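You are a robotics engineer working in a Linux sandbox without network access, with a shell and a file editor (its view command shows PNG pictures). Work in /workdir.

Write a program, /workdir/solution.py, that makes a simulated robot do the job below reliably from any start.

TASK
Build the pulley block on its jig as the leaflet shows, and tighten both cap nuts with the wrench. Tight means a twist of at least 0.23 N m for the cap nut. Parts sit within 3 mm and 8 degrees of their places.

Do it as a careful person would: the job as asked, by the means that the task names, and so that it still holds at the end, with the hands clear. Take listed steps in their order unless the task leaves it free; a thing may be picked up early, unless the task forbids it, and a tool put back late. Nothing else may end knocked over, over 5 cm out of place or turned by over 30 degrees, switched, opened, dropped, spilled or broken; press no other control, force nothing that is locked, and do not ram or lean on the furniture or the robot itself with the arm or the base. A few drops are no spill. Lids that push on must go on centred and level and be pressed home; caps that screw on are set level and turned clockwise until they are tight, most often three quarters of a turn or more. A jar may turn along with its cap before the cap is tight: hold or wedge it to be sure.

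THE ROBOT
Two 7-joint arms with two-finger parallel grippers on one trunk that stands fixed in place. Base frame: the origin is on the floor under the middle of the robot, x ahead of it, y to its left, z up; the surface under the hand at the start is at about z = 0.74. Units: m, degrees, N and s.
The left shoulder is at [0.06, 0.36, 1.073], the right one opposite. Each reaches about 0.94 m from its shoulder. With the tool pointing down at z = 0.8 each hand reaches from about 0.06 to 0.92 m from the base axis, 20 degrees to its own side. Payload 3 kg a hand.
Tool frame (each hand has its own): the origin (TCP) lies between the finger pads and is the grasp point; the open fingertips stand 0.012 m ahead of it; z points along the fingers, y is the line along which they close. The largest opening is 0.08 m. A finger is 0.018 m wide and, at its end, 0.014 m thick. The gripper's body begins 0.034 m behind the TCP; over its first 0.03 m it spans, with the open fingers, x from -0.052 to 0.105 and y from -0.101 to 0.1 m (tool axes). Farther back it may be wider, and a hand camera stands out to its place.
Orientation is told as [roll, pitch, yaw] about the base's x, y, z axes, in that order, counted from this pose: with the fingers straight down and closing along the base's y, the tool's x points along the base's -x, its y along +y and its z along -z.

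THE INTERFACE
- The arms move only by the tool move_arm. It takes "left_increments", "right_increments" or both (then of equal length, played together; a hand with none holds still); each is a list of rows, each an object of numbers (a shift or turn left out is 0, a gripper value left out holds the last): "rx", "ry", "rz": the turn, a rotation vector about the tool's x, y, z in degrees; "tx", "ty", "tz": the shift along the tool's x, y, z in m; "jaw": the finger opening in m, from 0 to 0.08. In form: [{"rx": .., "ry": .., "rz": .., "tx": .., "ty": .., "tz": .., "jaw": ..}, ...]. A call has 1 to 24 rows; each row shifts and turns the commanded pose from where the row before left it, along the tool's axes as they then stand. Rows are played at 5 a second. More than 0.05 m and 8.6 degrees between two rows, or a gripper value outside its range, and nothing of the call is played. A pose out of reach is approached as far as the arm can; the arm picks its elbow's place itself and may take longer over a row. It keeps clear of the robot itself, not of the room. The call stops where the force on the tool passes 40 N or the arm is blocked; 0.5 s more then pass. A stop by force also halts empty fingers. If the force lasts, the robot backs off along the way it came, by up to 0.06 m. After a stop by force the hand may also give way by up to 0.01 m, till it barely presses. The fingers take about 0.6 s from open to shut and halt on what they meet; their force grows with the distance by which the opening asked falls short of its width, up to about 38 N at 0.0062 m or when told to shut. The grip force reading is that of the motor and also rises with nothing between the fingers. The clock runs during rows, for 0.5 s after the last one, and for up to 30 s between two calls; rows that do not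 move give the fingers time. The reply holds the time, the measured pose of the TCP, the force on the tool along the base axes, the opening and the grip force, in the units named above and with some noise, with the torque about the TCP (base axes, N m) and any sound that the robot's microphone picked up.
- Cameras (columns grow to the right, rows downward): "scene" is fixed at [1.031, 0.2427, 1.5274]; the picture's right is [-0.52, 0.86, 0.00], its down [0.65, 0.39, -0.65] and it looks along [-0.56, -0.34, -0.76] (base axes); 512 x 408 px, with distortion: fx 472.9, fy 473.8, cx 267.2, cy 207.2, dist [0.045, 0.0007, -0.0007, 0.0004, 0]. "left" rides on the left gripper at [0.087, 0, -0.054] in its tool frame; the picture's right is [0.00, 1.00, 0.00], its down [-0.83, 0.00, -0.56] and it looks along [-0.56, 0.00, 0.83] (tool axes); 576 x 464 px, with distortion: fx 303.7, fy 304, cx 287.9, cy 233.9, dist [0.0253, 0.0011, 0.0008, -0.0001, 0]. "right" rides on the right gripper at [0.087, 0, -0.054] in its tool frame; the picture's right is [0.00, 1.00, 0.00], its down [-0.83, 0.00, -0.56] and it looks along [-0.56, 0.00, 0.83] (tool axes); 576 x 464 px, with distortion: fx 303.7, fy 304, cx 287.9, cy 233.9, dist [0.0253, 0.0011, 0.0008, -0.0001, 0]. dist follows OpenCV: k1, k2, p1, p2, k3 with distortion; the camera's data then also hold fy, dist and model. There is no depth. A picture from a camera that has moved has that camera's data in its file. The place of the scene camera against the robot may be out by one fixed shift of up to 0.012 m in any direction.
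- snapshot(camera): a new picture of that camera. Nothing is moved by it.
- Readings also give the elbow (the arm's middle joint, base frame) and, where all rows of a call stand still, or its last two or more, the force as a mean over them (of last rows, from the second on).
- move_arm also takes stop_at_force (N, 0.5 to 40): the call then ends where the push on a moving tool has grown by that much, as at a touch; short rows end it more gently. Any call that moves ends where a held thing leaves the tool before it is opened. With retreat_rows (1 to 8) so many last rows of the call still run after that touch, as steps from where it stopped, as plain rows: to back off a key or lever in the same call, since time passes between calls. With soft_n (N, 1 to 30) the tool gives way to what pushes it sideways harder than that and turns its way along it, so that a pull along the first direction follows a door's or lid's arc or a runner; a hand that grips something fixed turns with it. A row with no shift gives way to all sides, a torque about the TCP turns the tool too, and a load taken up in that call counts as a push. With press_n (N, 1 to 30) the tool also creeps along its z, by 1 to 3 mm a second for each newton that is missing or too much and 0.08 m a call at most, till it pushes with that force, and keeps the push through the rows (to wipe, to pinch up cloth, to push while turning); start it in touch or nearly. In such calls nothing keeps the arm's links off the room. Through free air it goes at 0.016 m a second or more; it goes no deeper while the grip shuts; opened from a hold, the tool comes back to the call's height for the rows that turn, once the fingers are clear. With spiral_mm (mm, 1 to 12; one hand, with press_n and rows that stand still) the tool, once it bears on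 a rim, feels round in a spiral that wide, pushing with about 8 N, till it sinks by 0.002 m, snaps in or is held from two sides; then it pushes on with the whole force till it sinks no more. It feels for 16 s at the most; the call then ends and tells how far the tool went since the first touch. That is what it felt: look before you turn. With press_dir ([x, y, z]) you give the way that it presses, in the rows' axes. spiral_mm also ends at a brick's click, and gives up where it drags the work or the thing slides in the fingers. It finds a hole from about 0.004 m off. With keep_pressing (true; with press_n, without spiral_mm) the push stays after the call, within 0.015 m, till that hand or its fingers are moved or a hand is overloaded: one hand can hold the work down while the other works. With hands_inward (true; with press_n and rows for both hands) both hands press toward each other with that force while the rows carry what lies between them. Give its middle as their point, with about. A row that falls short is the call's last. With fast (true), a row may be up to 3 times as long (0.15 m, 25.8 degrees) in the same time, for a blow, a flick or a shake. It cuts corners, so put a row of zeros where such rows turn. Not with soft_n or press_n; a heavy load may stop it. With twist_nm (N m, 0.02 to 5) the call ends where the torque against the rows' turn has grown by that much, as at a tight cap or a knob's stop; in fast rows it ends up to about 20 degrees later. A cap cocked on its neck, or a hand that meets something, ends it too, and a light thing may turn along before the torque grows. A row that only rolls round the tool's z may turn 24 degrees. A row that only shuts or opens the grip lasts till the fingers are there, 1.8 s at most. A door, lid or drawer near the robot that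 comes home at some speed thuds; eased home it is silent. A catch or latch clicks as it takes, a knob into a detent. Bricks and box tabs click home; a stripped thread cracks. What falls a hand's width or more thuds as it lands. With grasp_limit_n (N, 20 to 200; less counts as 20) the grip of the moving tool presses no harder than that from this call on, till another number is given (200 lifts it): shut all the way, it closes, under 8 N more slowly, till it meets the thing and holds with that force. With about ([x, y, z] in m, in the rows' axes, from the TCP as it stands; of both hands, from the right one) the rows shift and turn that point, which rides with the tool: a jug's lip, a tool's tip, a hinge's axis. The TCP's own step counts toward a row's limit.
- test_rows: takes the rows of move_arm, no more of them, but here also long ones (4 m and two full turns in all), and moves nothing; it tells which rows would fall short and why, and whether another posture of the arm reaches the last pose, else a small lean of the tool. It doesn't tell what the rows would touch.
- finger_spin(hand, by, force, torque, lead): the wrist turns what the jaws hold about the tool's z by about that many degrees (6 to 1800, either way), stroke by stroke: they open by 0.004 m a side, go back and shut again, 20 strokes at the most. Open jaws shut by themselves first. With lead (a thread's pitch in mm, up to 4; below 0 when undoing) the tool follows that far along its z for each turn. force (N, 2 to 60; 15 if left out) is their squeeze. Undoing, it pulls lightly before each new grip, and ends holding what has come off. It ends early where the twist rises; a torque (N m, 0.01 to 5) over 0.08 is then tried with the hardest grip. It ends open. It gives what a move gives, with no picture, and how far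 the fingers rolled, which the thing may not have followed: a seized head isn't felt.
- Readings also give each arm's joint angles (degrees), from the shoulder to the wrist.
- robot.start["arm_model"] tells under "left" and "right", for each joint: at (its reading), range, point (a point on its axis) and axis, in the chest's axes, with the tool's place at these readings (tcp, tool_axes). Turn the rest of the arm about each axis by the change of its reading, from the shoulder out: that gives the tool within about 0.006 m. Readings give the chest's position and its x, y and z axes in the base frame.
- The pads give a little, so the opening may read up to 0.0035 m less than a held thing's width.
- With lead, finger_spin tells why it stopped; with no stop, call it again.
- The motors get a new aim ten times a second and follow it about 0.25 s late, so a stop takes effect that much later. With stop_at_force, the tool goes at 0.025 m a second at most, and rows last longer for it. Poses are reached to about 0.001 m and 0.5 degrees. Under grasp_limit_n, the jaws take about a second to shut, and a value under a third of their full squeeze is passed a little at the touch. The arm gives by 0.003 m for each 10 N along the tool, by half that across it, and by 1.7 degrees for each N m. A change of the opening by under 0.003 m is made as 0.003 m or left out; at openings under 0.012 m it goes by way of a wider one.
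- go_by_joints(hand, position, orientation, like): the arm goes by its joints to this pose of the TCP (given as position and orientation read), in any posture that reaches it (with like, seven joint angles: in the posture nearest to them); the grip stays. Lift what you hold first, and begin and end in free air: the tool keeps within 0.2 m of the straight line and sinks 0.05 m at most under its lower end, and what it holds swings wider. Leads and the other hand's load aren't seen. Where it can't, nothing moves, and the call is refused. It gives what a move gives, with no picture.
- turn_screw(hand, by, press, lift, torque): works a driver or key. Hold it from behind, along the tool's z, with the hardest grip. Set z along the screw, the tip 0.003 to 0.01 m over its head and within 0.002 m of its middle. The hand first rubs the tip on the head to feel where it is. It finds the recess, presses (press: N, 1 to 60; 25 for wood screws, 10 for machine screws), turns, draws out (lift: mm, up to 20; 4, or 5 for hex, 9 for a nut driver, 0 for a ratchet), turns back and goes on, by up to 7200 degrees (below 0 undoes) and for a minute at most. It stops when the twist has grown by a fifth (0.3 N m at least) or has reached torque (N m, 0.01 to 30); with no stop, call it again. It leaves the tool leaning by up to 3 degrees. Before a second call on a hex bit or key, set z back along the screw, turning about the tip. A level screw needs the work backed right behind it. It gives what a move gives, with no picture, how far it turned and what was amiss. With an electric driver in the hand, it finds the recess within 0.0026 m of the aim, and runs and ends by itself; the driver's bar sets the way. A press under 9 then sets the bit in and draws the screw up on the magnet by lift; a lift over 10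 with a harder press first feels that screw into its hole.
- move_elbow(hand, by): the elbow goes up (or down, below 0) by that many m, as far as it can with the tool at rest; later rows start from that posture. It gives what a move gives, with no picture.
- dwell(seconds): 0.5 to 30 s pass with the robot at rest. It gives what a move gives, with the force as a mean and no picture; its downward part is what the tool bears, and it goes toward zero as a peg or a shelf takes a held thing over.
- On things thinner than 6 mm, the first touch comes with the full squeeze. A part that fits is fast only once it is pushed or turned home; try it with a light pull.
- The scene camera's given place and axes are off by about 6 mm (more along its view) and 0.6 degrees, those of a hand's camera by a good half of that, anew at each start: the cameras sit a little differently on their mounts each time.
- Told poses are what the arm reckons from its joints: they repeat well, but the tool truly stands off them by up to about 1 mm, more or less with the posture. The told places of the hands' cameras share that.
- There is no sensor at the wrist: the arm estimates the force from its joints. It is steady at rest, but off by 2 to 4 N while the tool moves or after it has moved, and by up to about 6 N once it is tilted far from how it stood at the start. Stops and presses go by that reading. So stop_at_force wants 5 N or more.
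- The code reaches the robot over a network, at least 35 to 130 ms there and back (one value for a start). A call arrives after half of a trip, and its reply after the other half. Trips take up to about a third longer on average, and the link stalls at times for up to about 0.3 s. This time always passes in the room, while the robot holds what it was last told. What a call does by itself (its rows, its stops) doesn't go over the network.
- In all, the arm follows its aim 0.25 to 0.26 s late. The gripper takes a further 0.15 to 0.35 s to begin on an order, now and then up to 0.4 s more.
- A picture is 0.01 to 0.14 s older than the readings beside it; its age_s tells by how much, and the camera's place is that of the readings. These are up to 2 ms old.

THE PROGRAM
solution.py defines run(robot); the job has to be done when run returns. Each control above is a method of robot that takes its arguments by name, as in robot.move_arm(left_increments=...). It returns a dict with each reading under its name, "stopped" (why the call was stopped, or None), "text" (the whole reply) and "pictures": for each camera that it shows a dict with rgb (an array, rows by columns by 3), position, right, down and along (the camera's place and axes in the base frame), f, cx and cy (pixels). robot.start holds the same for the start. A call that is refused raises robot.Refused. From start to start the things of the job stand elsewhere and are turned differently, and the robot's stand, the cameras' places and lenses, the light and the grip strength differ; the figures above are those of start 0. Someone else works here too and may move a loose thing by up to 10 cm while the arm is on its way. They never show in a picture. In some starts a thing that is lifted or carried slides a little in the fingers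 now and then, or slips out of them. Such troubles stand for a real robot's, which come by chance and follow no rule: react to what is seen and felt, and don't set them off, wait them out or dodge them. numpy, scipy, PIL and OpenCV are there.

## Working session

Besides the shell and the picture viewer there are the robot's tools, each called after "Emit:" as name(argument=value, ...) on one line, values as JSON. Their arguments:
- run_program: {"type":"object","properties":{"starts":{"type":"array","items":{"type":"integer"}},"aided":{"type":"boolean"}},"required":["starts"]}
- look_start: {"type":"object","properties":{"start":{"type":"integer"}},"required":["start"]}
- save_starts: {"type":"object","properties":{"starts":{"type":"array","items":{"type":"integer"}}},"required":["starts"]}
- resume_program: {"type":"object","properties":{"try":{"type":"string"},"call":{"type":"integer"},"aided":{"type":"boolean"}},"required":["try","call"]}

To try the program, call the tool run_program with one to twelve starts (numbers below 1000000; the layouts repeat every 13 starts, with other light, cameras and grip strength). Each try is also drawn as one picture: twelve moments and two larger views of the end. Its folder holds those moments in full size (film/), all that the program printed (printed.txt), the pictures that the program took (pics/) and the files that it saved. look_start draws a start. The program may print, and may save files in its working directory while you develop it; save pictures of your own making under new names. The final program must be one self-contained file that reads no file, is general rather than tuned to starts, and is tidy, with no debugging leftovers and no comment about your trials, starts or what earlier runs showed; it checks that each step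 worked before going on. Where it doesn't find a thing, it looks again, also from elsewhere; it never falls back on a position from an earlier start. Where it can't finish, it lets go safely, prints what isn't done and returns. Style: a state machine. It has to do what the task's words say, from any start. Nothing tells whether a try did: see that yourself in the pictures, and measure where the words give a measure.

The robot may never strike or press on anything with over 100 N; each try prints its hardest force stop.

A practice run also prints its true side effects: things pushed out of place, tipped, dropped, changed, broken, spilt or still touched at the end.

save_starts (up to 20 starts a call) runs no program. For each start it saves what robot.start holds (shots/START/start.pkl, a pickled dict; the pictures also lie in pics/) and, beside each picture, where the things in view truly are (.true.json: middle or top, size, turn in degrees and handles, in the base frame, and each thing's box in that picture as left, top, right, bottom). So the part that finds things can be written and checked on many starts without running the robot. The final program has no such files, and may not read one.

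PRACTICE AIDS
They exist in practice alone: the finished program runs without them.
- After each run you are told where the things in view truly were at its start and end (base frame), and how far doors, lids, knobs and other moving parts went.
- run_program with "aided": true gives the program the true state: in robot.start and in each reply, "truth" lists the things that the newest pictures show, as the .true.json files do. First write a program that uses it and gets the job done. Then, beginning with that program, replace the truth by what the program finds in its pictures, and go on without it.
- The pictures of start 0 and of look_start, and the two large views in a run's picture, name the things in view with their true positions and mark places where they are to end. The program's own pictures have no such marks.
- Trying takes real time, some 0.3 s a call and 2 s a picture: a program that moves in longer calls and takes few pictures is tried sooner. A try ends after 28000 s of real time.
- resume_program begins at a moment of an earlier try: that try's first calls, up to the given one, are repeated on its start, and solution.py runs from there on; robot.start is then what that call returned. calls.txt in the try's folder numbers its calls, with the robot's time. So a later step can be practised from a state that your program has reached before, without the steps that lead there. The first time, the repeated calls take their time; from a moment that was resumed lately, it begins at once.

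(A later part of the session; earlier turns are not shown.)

```bash
cd /workdir && ls src dev runs 2>/dev/null && wc -l src/*.py && cat src/h_job.py
```

```text
dev:
ba.py
base.py
base2.py
e1.py
e10.py
e11.py
e2.py
e3.py
e4.py
e5.py
e6.py
e7.py
e8.py
e9.py
hook.py
lib.py
m0.py
m1.py
m2.py
m3.py
m4.py
m5.py
m6.py
m7.py
mk.sh
res.py
show.py
sv.py
t1.py
t2.py
t3.py
t4.py
t5.py
t6.py
x1.py

runs:
002_start0
003_start0
004_start0
005_start0
005_start13
005_start26
006_start0
007_start0
008_start0
009_start0
010_start0
011_start0
012_start0
012_start4
013_start1
013_start10
013_start11
013_start12
013_start2
013_start3
013_start5
013_start6
013_start7
013_start8
013_start9
014_start11
015_start1
016_start1
017_start1

src:
a_geometry.py
b_shapes.py
c_vision.py
d_finding.py
e_arm.py
f_bench.py
g_plan.py
h_job.py
  279 src/a_geometry.py
  181 src/b_shapes.py
  221 src/c_vision.py
  314 src/d_finding.py
  217 src/e_arm.py
   93 src/f_bench.py
  134 src/g_plan.py
  449 src/h_job.py
 1888 total


# ---------------------------------------------------------------------------
# The job, as a state machine
# ---------------------------------------------------------------------------

class State(Enum):
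    PREPARE = auto()    # find the jig, and how the cameras sit on the hands
    SURVEY = auto()     # map the table and find the parts
    CHOOSE = auto()     # decide which part comes next
    PLAN = auto()       # decide how to take it
    INSPECT = auto()    # look at it closely
    PICK = auto()
    CARRY = auto()      # decide where it can go with the grip as it is
    STAGE = auto()      # lay it on bare wood, to take it anew
    MOUNT = auto()      # put it on its stud
    CHECK = auto()      # see that it sits there
    SPIN = auto()       # run a nut down with the fingers
    FIT = auto()        # put the wrench on a nut
    TIGHTEN = auto()
    PUT_BACK = auto()   # lay the wrench where it was
    RECOVER = auto()    # get clear after a move that was hindered
    FINISH = auto()


@dataclass(frozen=True)
class Step:
    text: str
    kind: Kind
    state: State        # what is done once the part is in the hand
    stud: int = 0       # -1: the stud for the sheaves, 1: the one for the hook, 0: both
    height: float = 0   # of the part's underside above the table


STEPS = (
    Step("the sleeve on its stud", sleeve, State.MOUNT, -1, 23.5 * MM),
    Step("the first sheave on the sleeve", sheave, State.MOUNT, -1, 23.5 * MM),
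    Step("the disc on the sleeve", disc, State.MOUNT, -1, 40.5 * MM),
    Step("the second sheave on the sleeve", sheave, State.MOUNT, -1, 43.5 * MM),
    Step("the first collar on its stud", collar, State.MOUNT, 1, 23.5 * MM),
    Step("the hook on its stud", hook, State.MOUNT, 1, 35.5 * MM),
    Step("the second collar on its stud", collar, State.MOUNT, 1, 48.5 * MM),
    Step("the cheek plate on both studs", plate, State.MOUNT, 0, 61 * MM),
    Step("a cap nut over the sheaves", nut, State.MOUNT, -1, 64.5 * MM),
    Step("a cap nut over the hook", nut, State.MOUNT, 1, 64.5 * MM),
    Step("tightening the nut over the hook", wrench, State.FIT, 1, 72.5 * MM),
    Step("tightening the nut over the sheaves", wrench, State.FIT, -1, 72.5 * MM),
    Step("the wrench back in its place", wrench, State.PUT_BACK))

THREAD = 9 * MM         # a nut that is not yet screwed on stands this much over its seat
SLEEVE_GUIDES = 52 * MM     # a part that is let go below this height slides down to its seat
TORQUE = 0.7            # N m: well over what is asked, as the reading is coarse
MOST_TRIES = 8          # of one state, within one step
SURVEY_SPOTS = [(x, -0.02) for x in (0.3, 0.12, -0.06, -0.24)] + [(x, -0.19) for x in (-0.24, -0.06, 0.12, 0.3)]


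class Job:
    def __init__(self, robot):
        self.robot = robot
        readings = dict(robot.start)
        self.arms = [Arm(robot, side, readings) for side in ("left", "right")]
        self.arm = self.bench = None    # the arm that is at work; the other one waits at home
        self.steps, self.tries = list(STEPS), Counter()
        self.part = self.way = None     # the part that is dealt with, and how it is taken
        self.hold = None                # the tool's pose in that part's frame, while it is held
        self.inspected = self.clearing = False
        self.surveys = 0
        self.dismissed, self.failed = [], []    # false sightings, and picks that did not work
        self.nuts, self.wrench_home = {}, None

    def run(self):
        state = State.PREPARE
        while state is not State.FINISH:
            self.tries[state] += 1
            if self.tries[state] > MOST_TRIES * (3 if state in (State.CHOOSE, State.PLAN, State.CARRY) else 1):
                break
            try:
                state = getattr(self, state.name.lower())()
            except (Hindered, self.robot.Refused) as trouble:
                print(f"{self.steps[0].text}: {trouble}")
                state = State.RECOVER
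        self.finish()

    # -- helpers --------------------------------------------------------------

    def use(self, arm):
        if self.arm not in (None, arm):
            self.arm.travel(self.arm.home, self.bench.relief())
        self.arm = arm
        if arm.jig is not None:
            self.bench.move_jig(arm.jig)

    def travel(self, goal, jaw=None):
        load = (np.zeros((0, 3)) if self.hold is None
                else apply(inverse(self.hold), self.part.kind.shape.hull))
        self.arm.travel(goal, self.bench.relief(), load, jaw)

    def look_at(self, point, distance, yaw, pitch, arms=None, jaw=WIDE_OPEN):
        """A view of a point from whichever of the arms gets it best; None if none gets one."""
        relief = self.bench.relief()
        options = [(*viewpoint(arm, point, distance, relief, yaw, pitch), arm) for arm in arms or self.arms]
        tool, cost, arm = min(options, key=lambda entry: entry[1] + 2 * (entry[2] is not self.arm))
        if not np.isfinite(cost):
            return None
        self.use(arm)
        self.travel(tool, jaw)
        return arm.look()

    def seat(self, step):
        return self.bench.jig @ shift(step.stud * STUD_SPAN, 0, step.height)

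    def target(self, step):
        if step.state is State.PUT_BACK:
            return Target(self.wrench_home[None], 3 * MM)
        if step.state is State.FIT:
            ring = shift(*self.seat(step)[:3, 3]) @ turn(z=heading(self.nuts[step.stud].pose[:, 0]))
            return Target(ring @ wrench.twins, 0.5 * MM, True, (0, -25, -50),
                          WRENCH.hull[WRENCH.hull[:, 0] > 0.025])
        if step.kind is nut:
            return Target(shift(z=THREAD) @ self.seat(step) @ nut.twins, MM, True)
        return Target(self.seat(step) @ step.kind.twins, max(SLEEVE_GUIDES - step.height, 4 * MM), True)

    def last_step(self, kind):
        """The last of the steps that mount this kind, and the bench as it will be before it."""
        index = max(k for k, step in enumerate(self.steps) if step.kind is kind)
        return self.steps[index], self.bench.with_mounted(
            [Part(step.kind, self.seat(step)) for step in self.steps[:index]])

    def is_hemmed_in(self, part):
        """Whether the block, as it grows, would make a part hard to take."""
        if part.kind is wrench or apart(part.pose, self.bench.jig) > 0.16:
            return False
        now, later = (min((way.cost for way in picks(self.arms, part, bench, False)), default=np.inf)
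                      for bench in (self.bench, self.last_step(part.kind)[1]))
        return later > now + 1.5

    def is_holding(self):
        return -4 * MM < self.arm.opening - self.way.grip.width < 2.5 * MM

    def see_hold(self, screens=()):
        """Finds how the part lies in the fingers. Returns how far it has moved in them."""
        kind, before = self.part.kind, self.hold
        if not self.is_holding():
            raise Hindered(f"the {kind.name} has left the fingers")
        self.view = self.arm.look()
        self.hold, _ = find_in_hand(self.view, kind, before, screens)
        return np.linalg.norm(apply(inverse(self.hold), kind.shape.hull)
                              - apply(inverse(before), kind.shape.hull), axis=1).max()

    def placings(self, target):
        return placings(self.arm, self.hold, self.way.grip.width, target, self.bench.relief())

    def let_go(self):
        self.part.pose = self.arm.tool @ inverse(self.hold)
        self.hold = None
        self.arm.set_jaw(self.way.grip.width + PLAY)
        self.arm.rise(25 * MM)

    def lay_down(self, pose):
        self.travel(shift(z=15 * MM) @ pose @ self.hold)
        self.see_hold()
        self.arm.settle(shift(z=15 * MM) @ pose @ self.hold)
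        self.arm.feel((pose @ self.hold)[2, 3] - 1.5 * MM)
        self.let_go()
        self.part.pose, self.inspected = pose, False
        self.bench.loose.append(self.part)

    def step_done(self):
        self.steps.pop(0)
        self.tries.clear()
        self.failed.clear()
        return State.CHOOSE

    # -- states ---------------------------------------------------------------

    def prepare(self):
        for arm in self.arms:
            raised = shift(z=arm.home[2, 3] - arm.tool[2, 3]) @ arm.tool
            arm.follow(paced([arm.tool, raised]))
            arm.follow(paced(arm.route(arm.home)))
        self.arm = None
        picture = self.robot.snapshot(camera="scene")["pictures"]["scene"]
        views = [View(picture, told_camera(picture))]
        jig = find_jig(views)
        if jig is None:
            for arm in self.arms:
                arm.follow(paced(arm.route(shift(0.25, -0.6 * arm.home[1, 3]) @ arm.home @ turn(y=-20))))
                views.append(arm.look())
                arm.follow(paced(arm.route(arm.home)))
            jig = find_jig(views[1:])
        if jig is None:
            return State.PREPARE
        leaflet = find_leaflet(Mosaic(views, [(JIG, jig)]), jig)
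        self.bench = Bench(jig, jig @ shift(y=0.1) if leaflet is None else leaflet)
        for arm in self.arms:
            views = [self.look_at(apply(self.bench.jig, 0.03 * UP), 0.19, yaw, 0, [arm], jaw)
                     for yaw, jaw in ((-45, 0.08), (5, 0.055), (55, 0.035), (105, 0.08))]
            if all(views):
                mount, jig, share = calibrate(views, self.bench.jig)
                if share > 0.6:
                    arm.mount, arm.jig = mount, jig
                    self.use(arm)
        if all(arm.jig is not None for arm in self.arms):
            return State.SURVEY
        if self.tries[State.PREPARE] < 3:
            return State.PREPARE
        self.arms = [arm for arm in self.arms if arm.jig is not None]
        return State.SURVEY if self.arms else State.FINISH

    def survey(self):
        yaw, offset = ((10, 0), (80, 0.06), (-45, -0.06))[self.surveys % 3]
        self.surveys += 1
        views = [self.look_at(apply(self.bench.jig, [x + offset, y, 0]), 0.27, yaw, 15)
                 for x, y in SURVEY_SPOTS]
        allowed = np.min([arm.chain.stretch(Mosaic.GRID) for arm in self.arms], axis=0) < 0.97
        for place in self.dismissed:
            allowed &= np.linalg.norm(Mosaic.GRID - place[:2], axis=-1) > 0.012
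        kinds = [step.kind for step in self.steps if step.state is State.MOUNT] + [wrench]
        self.bench.update(list(filter(None, views)), kinds, allowed)
        return State.CHOOSE

    def choose(self):
        if not self.steps:
            return State.FINISH
        if self.hold is not None:
            return State.CARRY
        parts = sorted((part for part in self.bench.loose if part.kind is self.steps[0].kind),
                       key=lambda part: apart(part.pose, self.bench.jig))
        if not parts:
            return State.SURVEY
        hemmed_in = [part for part in self.bench.loose
                     if self.steps[0] is STEPS[0] and self.tries[State.PICK] < 4 and self.is_hemmed_in(part)]
        self.part, self.clearing, self.inspected = (hemmed_in + parts)[0], bool(hemmed_in), False
        return State.PLAN

    def plan(self):
        part = self.part
        step, bench = self.last_step(part.kind) if self.clearing else (self.steps[0], self.bench)
        target = self.target(step)

        def ranked(firm):
            ways = picks(self.arms, part, self.bench, firm)
            for way in ways:
                way.cost += 0.7 * (way.arm is not self.arm) + 3 * sum(
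                    np.linalg.norm(step_between(way.tool, tool) / np.repeat([8 * MM, 20], 3)) < 1
                    for tool in self.failed)
            return sorted(ways, key=lambda way: way.cost)

        self.way = None if self.clearing else direct_pick(ranked(target.firm), part, target,
                                                          bench.relief(without=part))
        self.way = self.way or next(
            (way for way in ranked(False)[:8] if stopover(
                way.arm, self.arms, part, inverse(part.pose) @ way.tool, way.grip.width, target, bench)
             is not None), None)
        if not self.inspected:
            return State.INSPECT
        return State.PICK if self.way else State.SURVEY

    def inspect(self):
        part, kind = self.part, self.part.kind
        arms = [self.way.arm] if self.way else self.arms
        views = list(filter(None, (self.look_at(part.middle, 0.14 + 0.6 * kind.reach, yaw, 10, arms)
                                   for yaw in (-60, 30, 120))))
        near = np.linalg.norm(Mosaic.GRID - part.middle[:2], axis=-1) < 0.045
        found = sightings(Mosaic(views, self.bench.bodies(without=part)), kind, near, 1) if views else []
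        if not found:
            self.dismissed.append(part.middle)
            return State.SURVEY
        part.pose, self.inspected = found[0].pose, True
        return State.PLAN

    def pick(self):
        part, kind, way = self.part, self.part.kind, self.way
        self.use(way.arm)
        arm, opening = way.arm, way.grip.width + PLAY
        top = apply(part.pose, kind.shape.hull)[:, 2].max()
        hover = max(top + 12 * MM - apply(way.tool, hand_points(opening))[:, 2].min(), 0)
        self.travel(shift(z=hover) @ way.tool, opening)
        pose, share = refine([arm.look()], kind, part.pose, self.bench.bodies(without=part), 3 * MM, 3)
        if share < 0.75 * kind.share:
            self.inspected = False
            return State.INSPECT
        arm.settle(shift(z=hover) @ way.tool)
        if arm.feel(way.tool[2, 3] - 0.5 * MM, 4 * MM) > 5 * MM:
            self.failed.append(way.tool)
            raise Hindered(f"the hand met something on its way down to the {kind.name}")
        arm.set_jaw(0)
        hold = inverse(part.pose) @ arm.tool
        offset = apply(inverse(arm.tool), (part.pose @ way.grip.frame)[:3, 3])[1]
        if not self.is_holding() or not arm.rise(12 * MM, pace=4 * MM, stop_at_force=15):
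            self.failed.append(way.tool)
            raise Hindered(f"the {kind.name} did not come up")
        self.hold = hold @ shift(y=offset)
        self.bench.loose.remove(part)
        if kind is wrench and self.wrench_home is None:
            self.wrench_home = part.pose
        self.see_hold()
        return State.CARRY

    def carry(self):
        target = self.target(self.steps[0])
        if self.clearing or (target.firm and not self.way.firm) or not self.placings(target):
            return State.STAGE
        return self.steps[0].state

    def stage(self):
        step, bench = self.last_step(self.part.kind) if self.clearing else (self.steps[0], self.bench)
        pose = stopover(self.arm, self.arms, self.part, self.hold, self.way.grip.width,
                        self.target(step), bench)
        if pose is None:
            return State.FINISH
        self.lay_down(pose)
        return State.CHOOSE if self.clearing else State.PLAN

    def mount(self):
        arm = self.arm
        _, seat, lift = self.placings(self.target(self.steps[0]))[0]
        over = shift(z=TABLE + STUD_TOP + 5 * MM - seat[2, 3]) @ seat
        self.travel(over @ self.hold)
        if self.see_hold() > 3 * MM:
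            return State.CARRY
        arm.settle(over @ self.hold)
        height = (seat @ self.hold)[2, 3] + lift
        if arm.feel(height) > 3 * MM:
            arm.play([{}] * 3, press_n=8, spiral_mm=3, press_dir=list(-arm.tool[2, :3]))
            arm.feel(height)
        if arm.tool[2, 3] - height > 3 * MM or self.see_hold(self.bench.assembly()) > 3 * MM:
            arm.rise((over @ self.hold)[2, 3] - arm.tool[2, 3] + 5 * MM)
            return State.CARRY
        self.let_go()
        self.part.pose = seat
        self.bench.mounted.append(self.part)
        return State.CHECK

    def see_on_stud(self, seat):
        """Looks at the part that was mounted last. False if it doesn't show on its stud."""
        part, views = self.part, []
        for yaw in (0, 110, -70):
            views += filter(None, [self.look_at(apply(seat, part.kind.centre), 0.14 + 0.5 * part.kind.reach,
                                                yaw, 0)])
            if len(views) >= 2:
                pose, share = find_on_stud(views, part.kind, seat, self.bench.assembly(without=part))
                if share > 0.6 * part.kind.share:
                    part.pose = pose
                    return True
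        return False

    def check(self):
        part, seat = self.part, self.part.pose
        seen = self.see_on_stud(seat)
        miss = step_between(seat, part.pose)
        if seen and abs(miss[2]) < 3 * MM and (part.kind is not hook or abs(miss[5]) < 4):
            return State.SPIN if part.kind is nut else self.step_done()
        self.bench.mounted.remove(part)
        self.bench.loose.append(part)
        self.inspected = True
        return State.PLAN if seen else State.SURVEY

    def spin(self):
        part, seat = self.part, self.seat(self.steps[0])
        tools = shift(*seat[:2, 3], part.pose[2, 3] + 14.5 * MM) @ twins(15) @ DOWN
        relief = self.bench.relief()
        costs = np.array([awkwardness(arm, tools, relief, 0.04) + (arm is not self.arm)
                          + abs(arm.chain.wrist_roll(tools) + 45) / 200 for arm in self.arms])
        which, yaw = np.unravel_index(costs.argmin(), costs.shape)
        self.use(self.arms[which])
        arm, tool = self.arm, tools[yaw]
        tool[:2, 3] = self.seat(self.steps[0])[:2, 3]
        self.travel(shift(z=25 * MM) @ tool, 0.03)
        arm.settle(shift(z=25 * MM) @ tool)
        arm.feel(tool[2, 3])
        for _ in range(5):
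            if arm.call("finger_spin", hand=arm.side, by=1200, force=15, torque=0.05, lead=1.5):
                break
        arm.rise(30 * MM)
        seat = self.seat(self.steps[0])
        if not self.see_on_stud(seat):
            self.bench.mounted.remove(part)
            return State.SURVEY
        if part.pose[2, 3] - seat[2, 3] > 2.5 * MM:
            return State.SPIN
        self.nuts[self.steps[0].stud] = part
        return self.step_done()

    def fit(self):
        arm, step = self.arm, self.steps[0]
        _, ring, _ = self.placings(self.target(step))[0]
        self.travel(shift(z=24 * MM) @ ring @ self.hold)
        if self.see_hold() > 3 * MM:
            return State.CARRY
        arm.settle(shift(z=24 * MM) @ ring @ self.hold)
        short = arm.feel((ring @ self.hold)[2, 3], 2 * MM)
        if short > 3 * MM or self.see_hold(self.bench.assembly()) > 4 * MM:
            arm.rise(30 * MM)
            return State.CARRY
        return State.TIGHTEN

    def tighten(self):
        arm, part = self.arm, self.nuts[self.steps[0].stud]
        axis = shift(*self.seat(self.steps[0])[:3, 3])

        def twist():
            lever = arm.tool[:3, 3] - axis[:3, 3]
            return arm.read("ft_torque")[2] + np.cross(lever, arm.read("wrist_force"))[2]

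        def swing(angle):
            return arm.slide(axis @ turn(z=angle) @ inverse(axis) @ arm.tool)

        start, first, twists = heading(arm.tool[:, 1]), twist(), [0.0]
        while min(twists[-2:]) < TORQUE and len(twists) < 24 and swing(-2.5):
            twists.append(twist() - first)
        tight = min(twists[-2:]) >= TORQUE
        for _ in range(6):
            if twist() - first < 0.15 or not swing(2):
                break
        part.pose = part.pose @ turn(z=wrap(heading(arm.tool[:, 1]) - start))
        arm.rise(30 * MM, pace=3 * MM)
        self.see_hold()
        return self.step_done() if tight else State.CARRY

    def put_back(self):
        part = self.part
        self.lay_down(self.wrench_home)
        views = list(filter(None, (self.look_at(part.middle, 0.2, yaw, 10) for yaw in (0, 90))))
        pose, share = refine(views, wrench, part.pose, self.bench.bodies(without=part), 8 * MM, 5)
        return self.step_done() if share > 0.75 * wrench.share else State.SURVEY

    def recover(self):
        if self.arm is None:
            return State.PREPARE
        if self.hold is not None and self.is_holding():
            self.arm.rise(20 * MM)
            return State.CARRY
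        self.hold = None
        self.arm.set_jaw(self.arm.opening + PLAY)
        self.arm.rise(40 * MM)
        return State.SURVEY if self.surveys else State.PREPARE

    def finish(self):
        if self.arm is not None:
            self.travel(self.arm.home)
        for step in self.steps:
            print(f"Not done: {step.text}")
        if not self.steps:
            print("The pulley block is built and both nuts are tight.")


def run(robot):
    Job(robot).run()
```

```bash
cd /workdir && cat src/a_geometry.py src/b_shapes.py
```

```text
import copy
import itertools
from collections import Counter
from dataclasses import dataclass
from enum import Enum, auto
from functools import cached_property

import cv2
import numpy as np
from scipy import ndimage
from scipy.spatial.transform import Rotation

MM = 0.001
EYE = np.eye(4)
UP = np.array([0.0, 0.0, 1.0])
DOWN = np.diag([-1.0, 1.0, -1.0, 1.0])     # the tool's axes with the fingers straight down


# ---------------------------------------------------------------------------
# Poses (4 x 4 matrices; metres and degrees)
# ---------------------------------------------------------------------------

def pose_of(axes=np.eye(3), origin=(0, 0, 0)):
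    pose = np.eye(4)
    pose[:3, :3], pose[:3, 3] = axes, origin
    return pose


def shift(x=0.0, y=0.0, z=0.0):
    return pose_of(origin=(x, y, z))


def turn(x=0.0, y=0.0, z=0.0):
    """The turn by a rotation vector."""
    return pose_of(cv2.Rodrigues(np.radians([x, y, z], dtype=float))[0])


def inverse(pose):
    return pose_of(pose[:3, :3].T, -pose[:3, :3].T @ pose[:3, 3])


def apply(pose, points):
    """The points moved by a pose, or by each of a stack of poses."""
    if pose.ndim == 2:
        return np.asarray(points) @ pose[:3, :3].T + pose[:3, 3]
    return points @ pose[:, :3, :3].transpose(0, 2, 1) + pose[:, None, :3, 3]


def steps_as_poses(steps):
    """A stack of poses from rows of a shift and a rotation vector."""
    poses = np.tile(EYE, (len(steps), 1, 1))
    poses[:, :3, :3] = Rotation.from_rotvec(steps[:, 3:], degrees=True).as_matrix()
    poses[:, :3, 3] = steps[:, :3]
    return poses


def grid_of(reach, spacing):
    """All steps on a grid that reaches so far to both sides, in each of six ways."""
    axes = [np.arange(-np.ceil(far / gap), np.ceil(far / gap) + 1) * gap
            for far, gap in zip(reach, spacing)]
    return np.stack(np.meshgrid(*axes, indexing="ij"), -1).reshape(-1, len(axes))


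def nudged(pose, step):
    """The pose shifted by step[:3] and turned by step[3:], in its own axes."""
    return pose @ shift(*step[:3]) @ turn(*step[3:6])


def step_between(first, second):
    """The step with which nudged() leads from the first pose to the second."""
    change = inverse(first) @ second
    return np.r_[change[:3, 3], Rotation.from_matrix(change[:3, :3]).as_rotvec(degrees=True)]


def unit(vectors):
    return vectors / (np.linalg.norm(vectors, axis=-1, keepdims=True) + 1e-12)


def wrap(angle, period=360.0):
    return (angle + period / 2) % period - period / 2


def heading(vector):
    return float(np.degrees(np.arctan2(vector[1], vector[0])))


def tilt_of(pose):
    """The angle between the pose's z axis and the vertical."""
    return np.degrees(np.arccos(np.clip(pose[..., 2, 2], -1, 1)))


def apart(first, second):
    """The level distance between two poses."""
    return float(np.linalg.norm(first[:2, 3] - second[:2, 3]))


# ---------------------------------------------------------------------------
# Solids: each tells its edges as seen from a point, and the distance to it
# ---------------------------------------------------------------------------

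def arc(radius, start, end, centre=(0, 0), count=24):
    angles = np.radians(np.linspace(start, end, count))
    return np.c_[np.cos(angles), np.sin(angles)] * radius + centre


def circle(diameter, centre=(0, 0), count=40):
    return arc(diameter / 2, 0, 360, centre, count + 1)[:-1]


def rectangle(x0, x1, y0, y1):
    return np.array([[x0, y0], [x1, y0], [x1, y1], [x0, y1]], float)


def stadium(length, width):
    reach = (length - width) / 2
    return np.vstack([arc(width / 2, -90, 90, (reach, 0)), arc(width / 2, 90, 270, (-reach, 0))])


def along_line(corners, spacing):
    """Evenly spread points on a polyline, and its direction at each."""
    sides = np.diff(corners, axis=0)
    ends = np.cumsum(np.linalg.norm(sides, axis=1))
    count = max(int(ends[-1] / spacing), 1)
    at = (np.arange(count) + 0.5) * ends[-1] / count
    index = np.searchsorted(ends, at)
    ways = unit(sides[index])
    return corners[index + 1] - ways * (ends[index] - at)[:, None], ways


class Prism:
    """An outline (anticlockwise, in mm) with holes, drawn out from low to high."""

    def __init__(self, outline, low, high, holes=(), shows="top bottom sides", spacing=2.0):
        self.loops = [np.asarray(loop, float) * MM for loop in (outline, *holes)]
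        self.low, self.high = low * MM, high * MM
        self.shows, self.spacing = shows, spacing * MM

    @cached_property
    def rims(self):
        points, ways = [np.zeros((0, 3))], [np.zeros((0, 3))]
        for name, z in (("top", self.high), ("bottom", self.low)):
            for loop in self.loops if name in self.shows else ():
                flat, way = along_line(np.vstack([loop, loop[:1]]), self.spacing)
                points.append(np.c_[flat, np.full(len(flat), z)])
                ways.append(np.c_[way, np.zeros(len(flat))])
        return np.vstack(points), np.vstack(ways)

    def edges(self, eye):
        points, ways = self.rims
        if "sides" not in self.shows:
            return points, ways
        loop = self.loops[0]
        sides = unit(np.roll(loop, -1, 0) - loop)
        facing = np.sum(sides[:, ::-1] * [1, -1] * (eye[:2] - loop), axis=1) > 0
        sharp = np.sum(sides * np.roll(sides, 1, 0), axis=1) < 0.7
        feet = loop[(facing != np.roll(facing, 1)) | (sharp & facing)]
        heights = along_line(np.array([[self.low], [self.high]]), self.spacing)[0]
        upright = np.c_[np.repeat(feet, len(heights), 0), np.tile(heights, (len(feet), 1))]
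        return np.vstack([points, upright]), np.vstack([ways, np.tile(UP, (len(upright), 1))])

    @cached_property
    def field(self):
        """The signed distance to the outline on a grid: corner, cell and values."""
        corner = self.loops[0].min(0) - 0.02
        extent = self.loops[0].max(0) + 0.02 - corner
        cell = max(0.2 * MM, extent.max() / 700)
        mask = np.zeros((extent[::-1] / cell).astype(int) + 1, np.uint8)
        cv2.fillPoly(mask, [np.round((loop - corner) / cell * 16).astype(np.int32)
                            for loop in self.loops], 1, shift=4)
        outside, inside = (cv2.distanceTransform(m, cv2.DIST_L2, 5) for m in (1 - mask, mask))
        return corner, cell, (outside - inside + mask) * cell

    def distance(self, points):
        corner, cell, values = self.field
        at = (points[..., :2] - corner) / cell
        index = np.clip(np.rint(at), 0, np.array(values.shape[::-1]) - 1).astype(int)
        level = values[index[..., 1], index[..., 0]]
        level = level + np.maximum(np.linalg.norm(at - index, axis=-1) - 1, 0) * cell
        upright = np.maximum(self.low - points[..., 2], points[..., 2] - self.high)
        return np.where((level > 0) & (upright > 0), np.hypot(level, upright),
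                        np.maximum(level, upright))

    def hull(self, spacing):
        """Points spread over the outer walls."""
        loop = self.loops[0]
        flat = along_line(np.vstack([loop, loop[:1]]), spacing)[0]
        if len(loop) < 10:
            flat = np.vstack([flat, loop])
        heights = np.linspace(self.low, self.high, int((self.high - self.low) / spacing) + 2)
        return np.vstack([np.c_[flat, np.full(len(flat), z)] for z in heights])


class Tube:
    """A round bar bent along a level line (mm)."""

    def __init__(self, line, height, diameter):
        self.line = np.c_[line, np.full(len(line), height)] * MM
        self.radius = diameter / 2 * MM
        self.points, self.ways = along_line(self.line, 2 * MM)

    def edges(self, eye):
        out = unit(np.cross(self.ways, self.points - eye)) * self.radius
        return np.vstack([self.points + out, self.points - out]), np.vstack([self.ways] * 2)

    def distance(self, points):
        squares = (np.sum(points ** 2, -1)[..., None] - 2 * points @ self.points.T
                   + np.sum(self.points ** 2, -1))
        return np.sqrt(np.maximum(squares.min(-1), 0)) - self.radius

    def hull(self, spacing):
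        points, ways = along_line(self.line, spacing)
        out = np.cross(ways, UP)
        return np.vstack([points + way * self.radius for way in (out, -out, UP, -UP)])


class Lines:
    """Edges that show on a surface (polylines, mm); they have no bulk."""

    def __init__(self, *lines, spacing=1.0):
        parts = [along_line(np.asarray(line, float) * MM, spacing * MM) for line in lines]
        self.points, self.ways = map(np.vstack, zip(*parts))

    def edges(self, eye):
        return self.points, self.ways

    def distance(self, points):
        return np.full(points.shape[:-1], np.inf)

    def hull(self, spacing):
        return self.points[:1]


class Placed:
    """A solid at a pose of its own."""

    def __init__(self, solid, pose):
        self.solid, self.pose, self.back = solid, pose, inverse(pose)

    def edges(self, eye):
        points, ways = self.solid.edges(apply(self.back, eye))
        return apply(self.pose, points), ways @ self.pose[:3, :3].T

    def distance(self, points):
        return self.solid.distance(apply(self.back, points))

    def hull(self, spacing):
        return apply(self.pose, self.solid.hull(spacing))


class Shape:
    """Several solids in one frame."""

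    def __init__(self, *solids):
        self.solids = solids

    def edges(self, eye):
        return tuple(map(np.vstack, zip(*(solid.edges(eye) for solid in self.solids))))

    @cached_property
    def corners(self):
        """For each solid, points that span it."""
        return [solid.hull(4 * MM) for solid in self.solids]

    @cached_property
    def hull(self):
        return np.vstack(self.corners)

    @cached_property
    def bounds(self):
        return self.hull.min(0), self.hull.max(0)

    def distance(self, points, within=0.05):
        """Signed distances; those beyond `within` are only lower bounds."""
        low, high = self.bounds
        gaps = np.max(np.maximum(low - points, points - high), axis=-1)
        near = gaps < within
        if near.any():
            gaps[near] = np.min([solid.distance(points[near]) for solid in self.solids], axis=0)
        return gaps


# ---------------------------------------------------------------------------
# The shapes of the things (mm). A part's origin is the middle of its underside.
# ---------------------------------------------------------------------------

TABLE = 0.74
STUD_SPAN = 36 * MM
STUD_TOP = 79.3 * MM
RAIL_HEIGHT = 10 * MM
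LEAFLET_SLOPE, LEAFLET_TOP = 1.72, 0.27
ALONG_X = pose_of(np.array([[0, 0, 1], [1, 0, 0], [0, 1, 0]]))     # outline in y and z
ALONG_Y = pose_of(np.array([[1, 0, 0], [0, 0, -1], [0, 1, 0]]))    # outline in x and z


def ring(diameter, hole, low, high, **options):
    return Prism(circle(diameter), low, high, [circle(hole)], **options)


def hexagon(across_flats):
    return circle(across_flats / np.cos(np.pi / 6), count=6)


def wrench_shape():
    along = np.array([12, 25, 60, 110, 140, 165])
    half = np.array([16.5, 14.1, 14.75, 15.6, 18.3, 23.1]) / 2
    handle = np.vstack([np.c_[along, -half], np.c_[along, half][::-1]])
    slot = [[17.1, -8.6], [-3.3, -8.6], [-7.3, 0], [-3.3, 8.6], [17.1, 8.6]]
    head = Prism(np.vstack([arc(19.1, 50, 310), slot]), 0, 7.7, shows="top")
    return Shape(ring(26.2, 18.7, -6, 6, shows="top sides", spacing=1),
                 Prism(handle, -2.6, 2.4, shows="top"),
                 Placed(head, shift(182.3 * MM) @ turn(z=17.6)))


JIG = Shape(
    Prism(rectangle(-84, 84, -44, 44), 0, 8.2, shows="top", spacing=4),
    Prism(stadium(129.7, 58), 8.2, 23.5, shows="top", spacing=3),
    *[Prism(rectangle(x - 22, x + 22, -43.6, -32.4), 0, 8.5, shows="top", spacing=3)
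      for x in (-36, 36)],
    *[Prism(circle(9.8, (x, 0)), 23.5, 78, shows="sides") for x in (-36, 36)],
    *[Prism(circle(7.9, (x, 0)), 78, 79.1, shows="top", spacing=1) for x in (-36, 36)])
LEAFLET = Shape(Placed(Prism(rectangle(-210, 210, 0, 300), -3, 0, shows="top", spacing=6),
                       shift(z=6 * MM) @ turn(x=59.7)))
LEAFLET_FOOT = Shape(Prism(rectangle(-210, 210, 0, 30), 0, 6))
SLEEVE = Shape(ring(17.8, 11.5, 0, 36.4, spacing=1))
SHEAVE = Shape(ring(56.2, 18.5, 13.9, 16.4, shows="top"), ring(46, 18.5, 0, 14, shows=""),
               Prism(circle(56.2), 0, 2.5, shows="top"))
DISC = Shape(ring(55.8, 20.1, 0, 3, shows="top"))
COLLAR = Shape(ring(21.7, 11.4, 0, 11.6, spacing=1))
HOOK = Shape(ring(27.2, 11.3, 0, 13, spacing=1.5),
             Tube(np.vstack([[[12, 0], [33, 0]], arc(20.8, 132.5, -117.5, (60.3, -2.1))]), 6.5, 12))
PLATE = Shape(Prism(stadium(130.2, 58.2), 0, 4, [circle(10.7, (x, 0)) for x in (-36, 36)],
                    shows="top"))
NUT = Shape(Prism(hexagon(16.8), 0, 16.9, [circle(10.3)], spacing=1),
            Prism(circle(15), 16.9, 18.5, shows="top", spacing=1),
            Prism(circle(8.2), 18.5, 21.4, shows="top", spacing=1))
WRENCH = wrench_shape()

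FINGER = Shape(Placed(Prism([[0, 10], [0, -6], [4, -7], [12, -36], [28, -36], [25, -24],
                             [14.5, -4], [14.5, 10]], -9, 9), ALONG_X))
FINGER_BULK = np.vstack([
    Placed(Prism([[0, 12], [0, -34], [27, -34], [26, -24], [14.5, -4], [14.5, 12]], -9, 9),
           ALONG_X).hull(4 * MM)])
HAND_BULK = np.vstack([
    Placed(Prism([[-21, -34], [21, -34], [21, -35], [-21, -35]], -94, 94), ALONG_Y).hull(8 * MM),
    Placed(Prism([[-26, -43], [26, -43], [31, -105], [-31, -105]], -102, 102), ALONG_Y).hull(0.02),
    Placed(Prism([[-53, -37], [-26, -37], [-26, -85], [-53, -85]], -16, 16), ALONG_Y).hull(9 * MM),
    Placed(Prism([[28, -84], [70, -51], [89, -38], [109, -69], [90, -84]], -18, 18),
           ALONG_Y).hull(9 * MM),
    Prism(circle(120), -290, -105).hull(0.04)])


def fingers_at(tool, opening):
    return [(FINGER, tool @ turn(z=side) @ shift(y=opening / 2)) for side in (0, 180)]


def hand_points(*openings):
    """Points on the outside of the hand, with its fingers at each of these openings."""
    return np.vstack([HAND_BULK] + [(FINGER_BULK + [0, opening / 2, 0]) * [1, side, 1]
                                    for opening in openings for side in (-1, 1)])


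def finger_marks(opening):
    """The edges of the pads that the hand's own camera sees."""
    lines = np.array([[[8.6, 9.63, -4], [8.6, 9.63, 7]], [[9.07, 1, 9.69], [9.07, 8.5, 9.69]],
                      [[-6, 8.28, -5.28], [6, 8.28, -5.28]], [[-8.85, 1, -5.1], [-8.85, 7, -5.1]],
                      [[8.7, 14.43, -3], [8.7, 14.43, 7]]]) + [0, opening / 2 / MM, 0]
    return Shape(Lines(*lines, *(lines * [1, -1, 1])))


# ---------------------------------------------------------------------------
# The kinds of part
# ---------------------------------------------------------------------------

def on_side(radius, length):
    return shift(z=radius * MM) @ turn(y=90) @ shift(z=-length / 2 * MM) @ turn(z=90)


def twins(step, height=None):
    """The turns about the z axis by steps and, given a part's height, the same upside down."""
    flips = [EYE] if height is None else [EYE, shift(z=height * MM) @ turn(x=180)]
    return np.array([flip @ turn(z=yaw) for flip in flips for yaw in range(0, 360, step)])


@dataclass(frozen=True, eq=False)
class Grip:
    frame: np.ndarray   # in the part's frame: where the pads bear; they close along its y axis
    width: float
    cost: float
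    firm: bool          # a grip that is not firm serves only for moving the part about the table


def grips(width, places, yaws, cost=0.0, firm=True):
    return tuple(Grip(shift(x * MM, 0, z * MM) @ turn(z=yaw), width * MM, cost, firm)
                 for x, z in places for yaw in yaws)


@dataclass(frozen=True, eq=False)
class Kind:
    name: str
    shape: Shape
    colour: str
    level: float        # the height at which it shows best on a map
    share: float        # the share of its edges that pictures of it show at the least
    period: float       # the turn about its z axis that brings it onto itself; 0 if it is round
    twins: np.ndarray   # the ways in which it may be put on its stud
    grips: tuple
    rests: tuple = (EYE,)       # the ways in which it comes to rest on the table
    rises: tuple = ()           # how much higher it may lie, on rails or rests
    play: tuple = (0.3 * MM, 0.3, 0.3)      # how far it may be off these: in height, roll and pitch

    @cached_property
    def centre(self):
        return np.mean(self.shape.bounds, axis=0)

    @cached_property
    def reach(self):
        """How far it extends from its middle."""
        return np.linalg.norm(self.shape.hull - self.centre, axis=1).max()

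    def shows_yaw(self, pose):
        return self.period > 0 or 45 < tilt_of(pose) < 135


ALL_ROUND = range(0, 360, 15)
plate = Kind("cheek plate", PLATE, "yellow", 8 * MM, 0.55, 180, twins(180),
             grips(58, [(0, 2)], (0, 180)) + grips(58, [(-22, 2), (22, 2)], (0, 180), 1, False),
             rises=(5 * MM, 10 * MM), play=(3 * MM, 4, 2))
wrench = Kind("wrench", WRENCH, "grey", 15 * MM, 0.45, 360, twins(60),
              grips(17.5, [(72, 0)], [0]) + grips(17.5, [(72, 0), (92, 0), (112, 0)], (0, 180), 0.3, False),
              (shift(z=5.7 * MM),), rises=(9 * MM,), play=(0.5 * MM, 0.3, 1))
hook = Kind("hook", HOOK, "red", 8 * MM, 0.42, 360, twins(360, 13),
            grips(27, [(0, 6.5)], (0, 180)) + grips(27, [(0, 6.5)], (-30, 30, 150, 210), 1),
            (EYE, shift(z=13 * MM) @ turn(x=180)))
sheave = Kind("sheave", SHEAVE, "pale", 15 * MM, 0.62, 0, twins(15), grips(56, [(0, 11)], ALL_ROUND))
disc = Kind("disc", DISC, "grey", 8 * MM, 0.55, 0, twins(15), grips(56, [(0, 1.5)], ALL_ROUND),
            rises=(5 * MM, 10 * MM), play=(3 * MM, 4, 4))
sleeve = Kind("sleeve", SLEEVE, "yellow", 15 * MM, 0.54, 0, twins(15, 36.4),
              grips(18, [(0, 25), (0, 11.4)], ALL_ROUND), (EYE, on_side(8.9, 36.4)))
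collar = Kind("collar", COLLAR, "dark", 8 * MM, 0.58, 0, twins(15, 11.6),
              grips(22, [(0, 5.8)], ALL_ROUND) + grips(22, [(0, 9.5)], ALL_ROUND, 1.5),
              (EYE, on_side(10.9, 11.6)))
nut = Kind("cap nut", NUT, "pale", 15 * MM, 0.25, 60, twins(15),
           grips(17, [(0, 10)], range(0, 360, 60)) + grips(19, [(0, 10)], range(30, 360, 60), 1)
           + tuple(Grip(shift(z=10.7 * MM) @ turn(x=side), 21.5 * MM, 2, False) for side in (-90, 90)),
           (on_side(8.4, 21), EYE))
KINDS = plate, wrench, hook, sheave, disc, sleeve, collar, nut      # the plainest to see come first


@dataclass(eq=False)
class Part:
    kind: Kind
    pose: np.ndarray

    @property
    def body(self):
        return self.kind.shape, self.pose

    @property
    def middle(self):
        return apply(self.pose, self.kind.centre)
```

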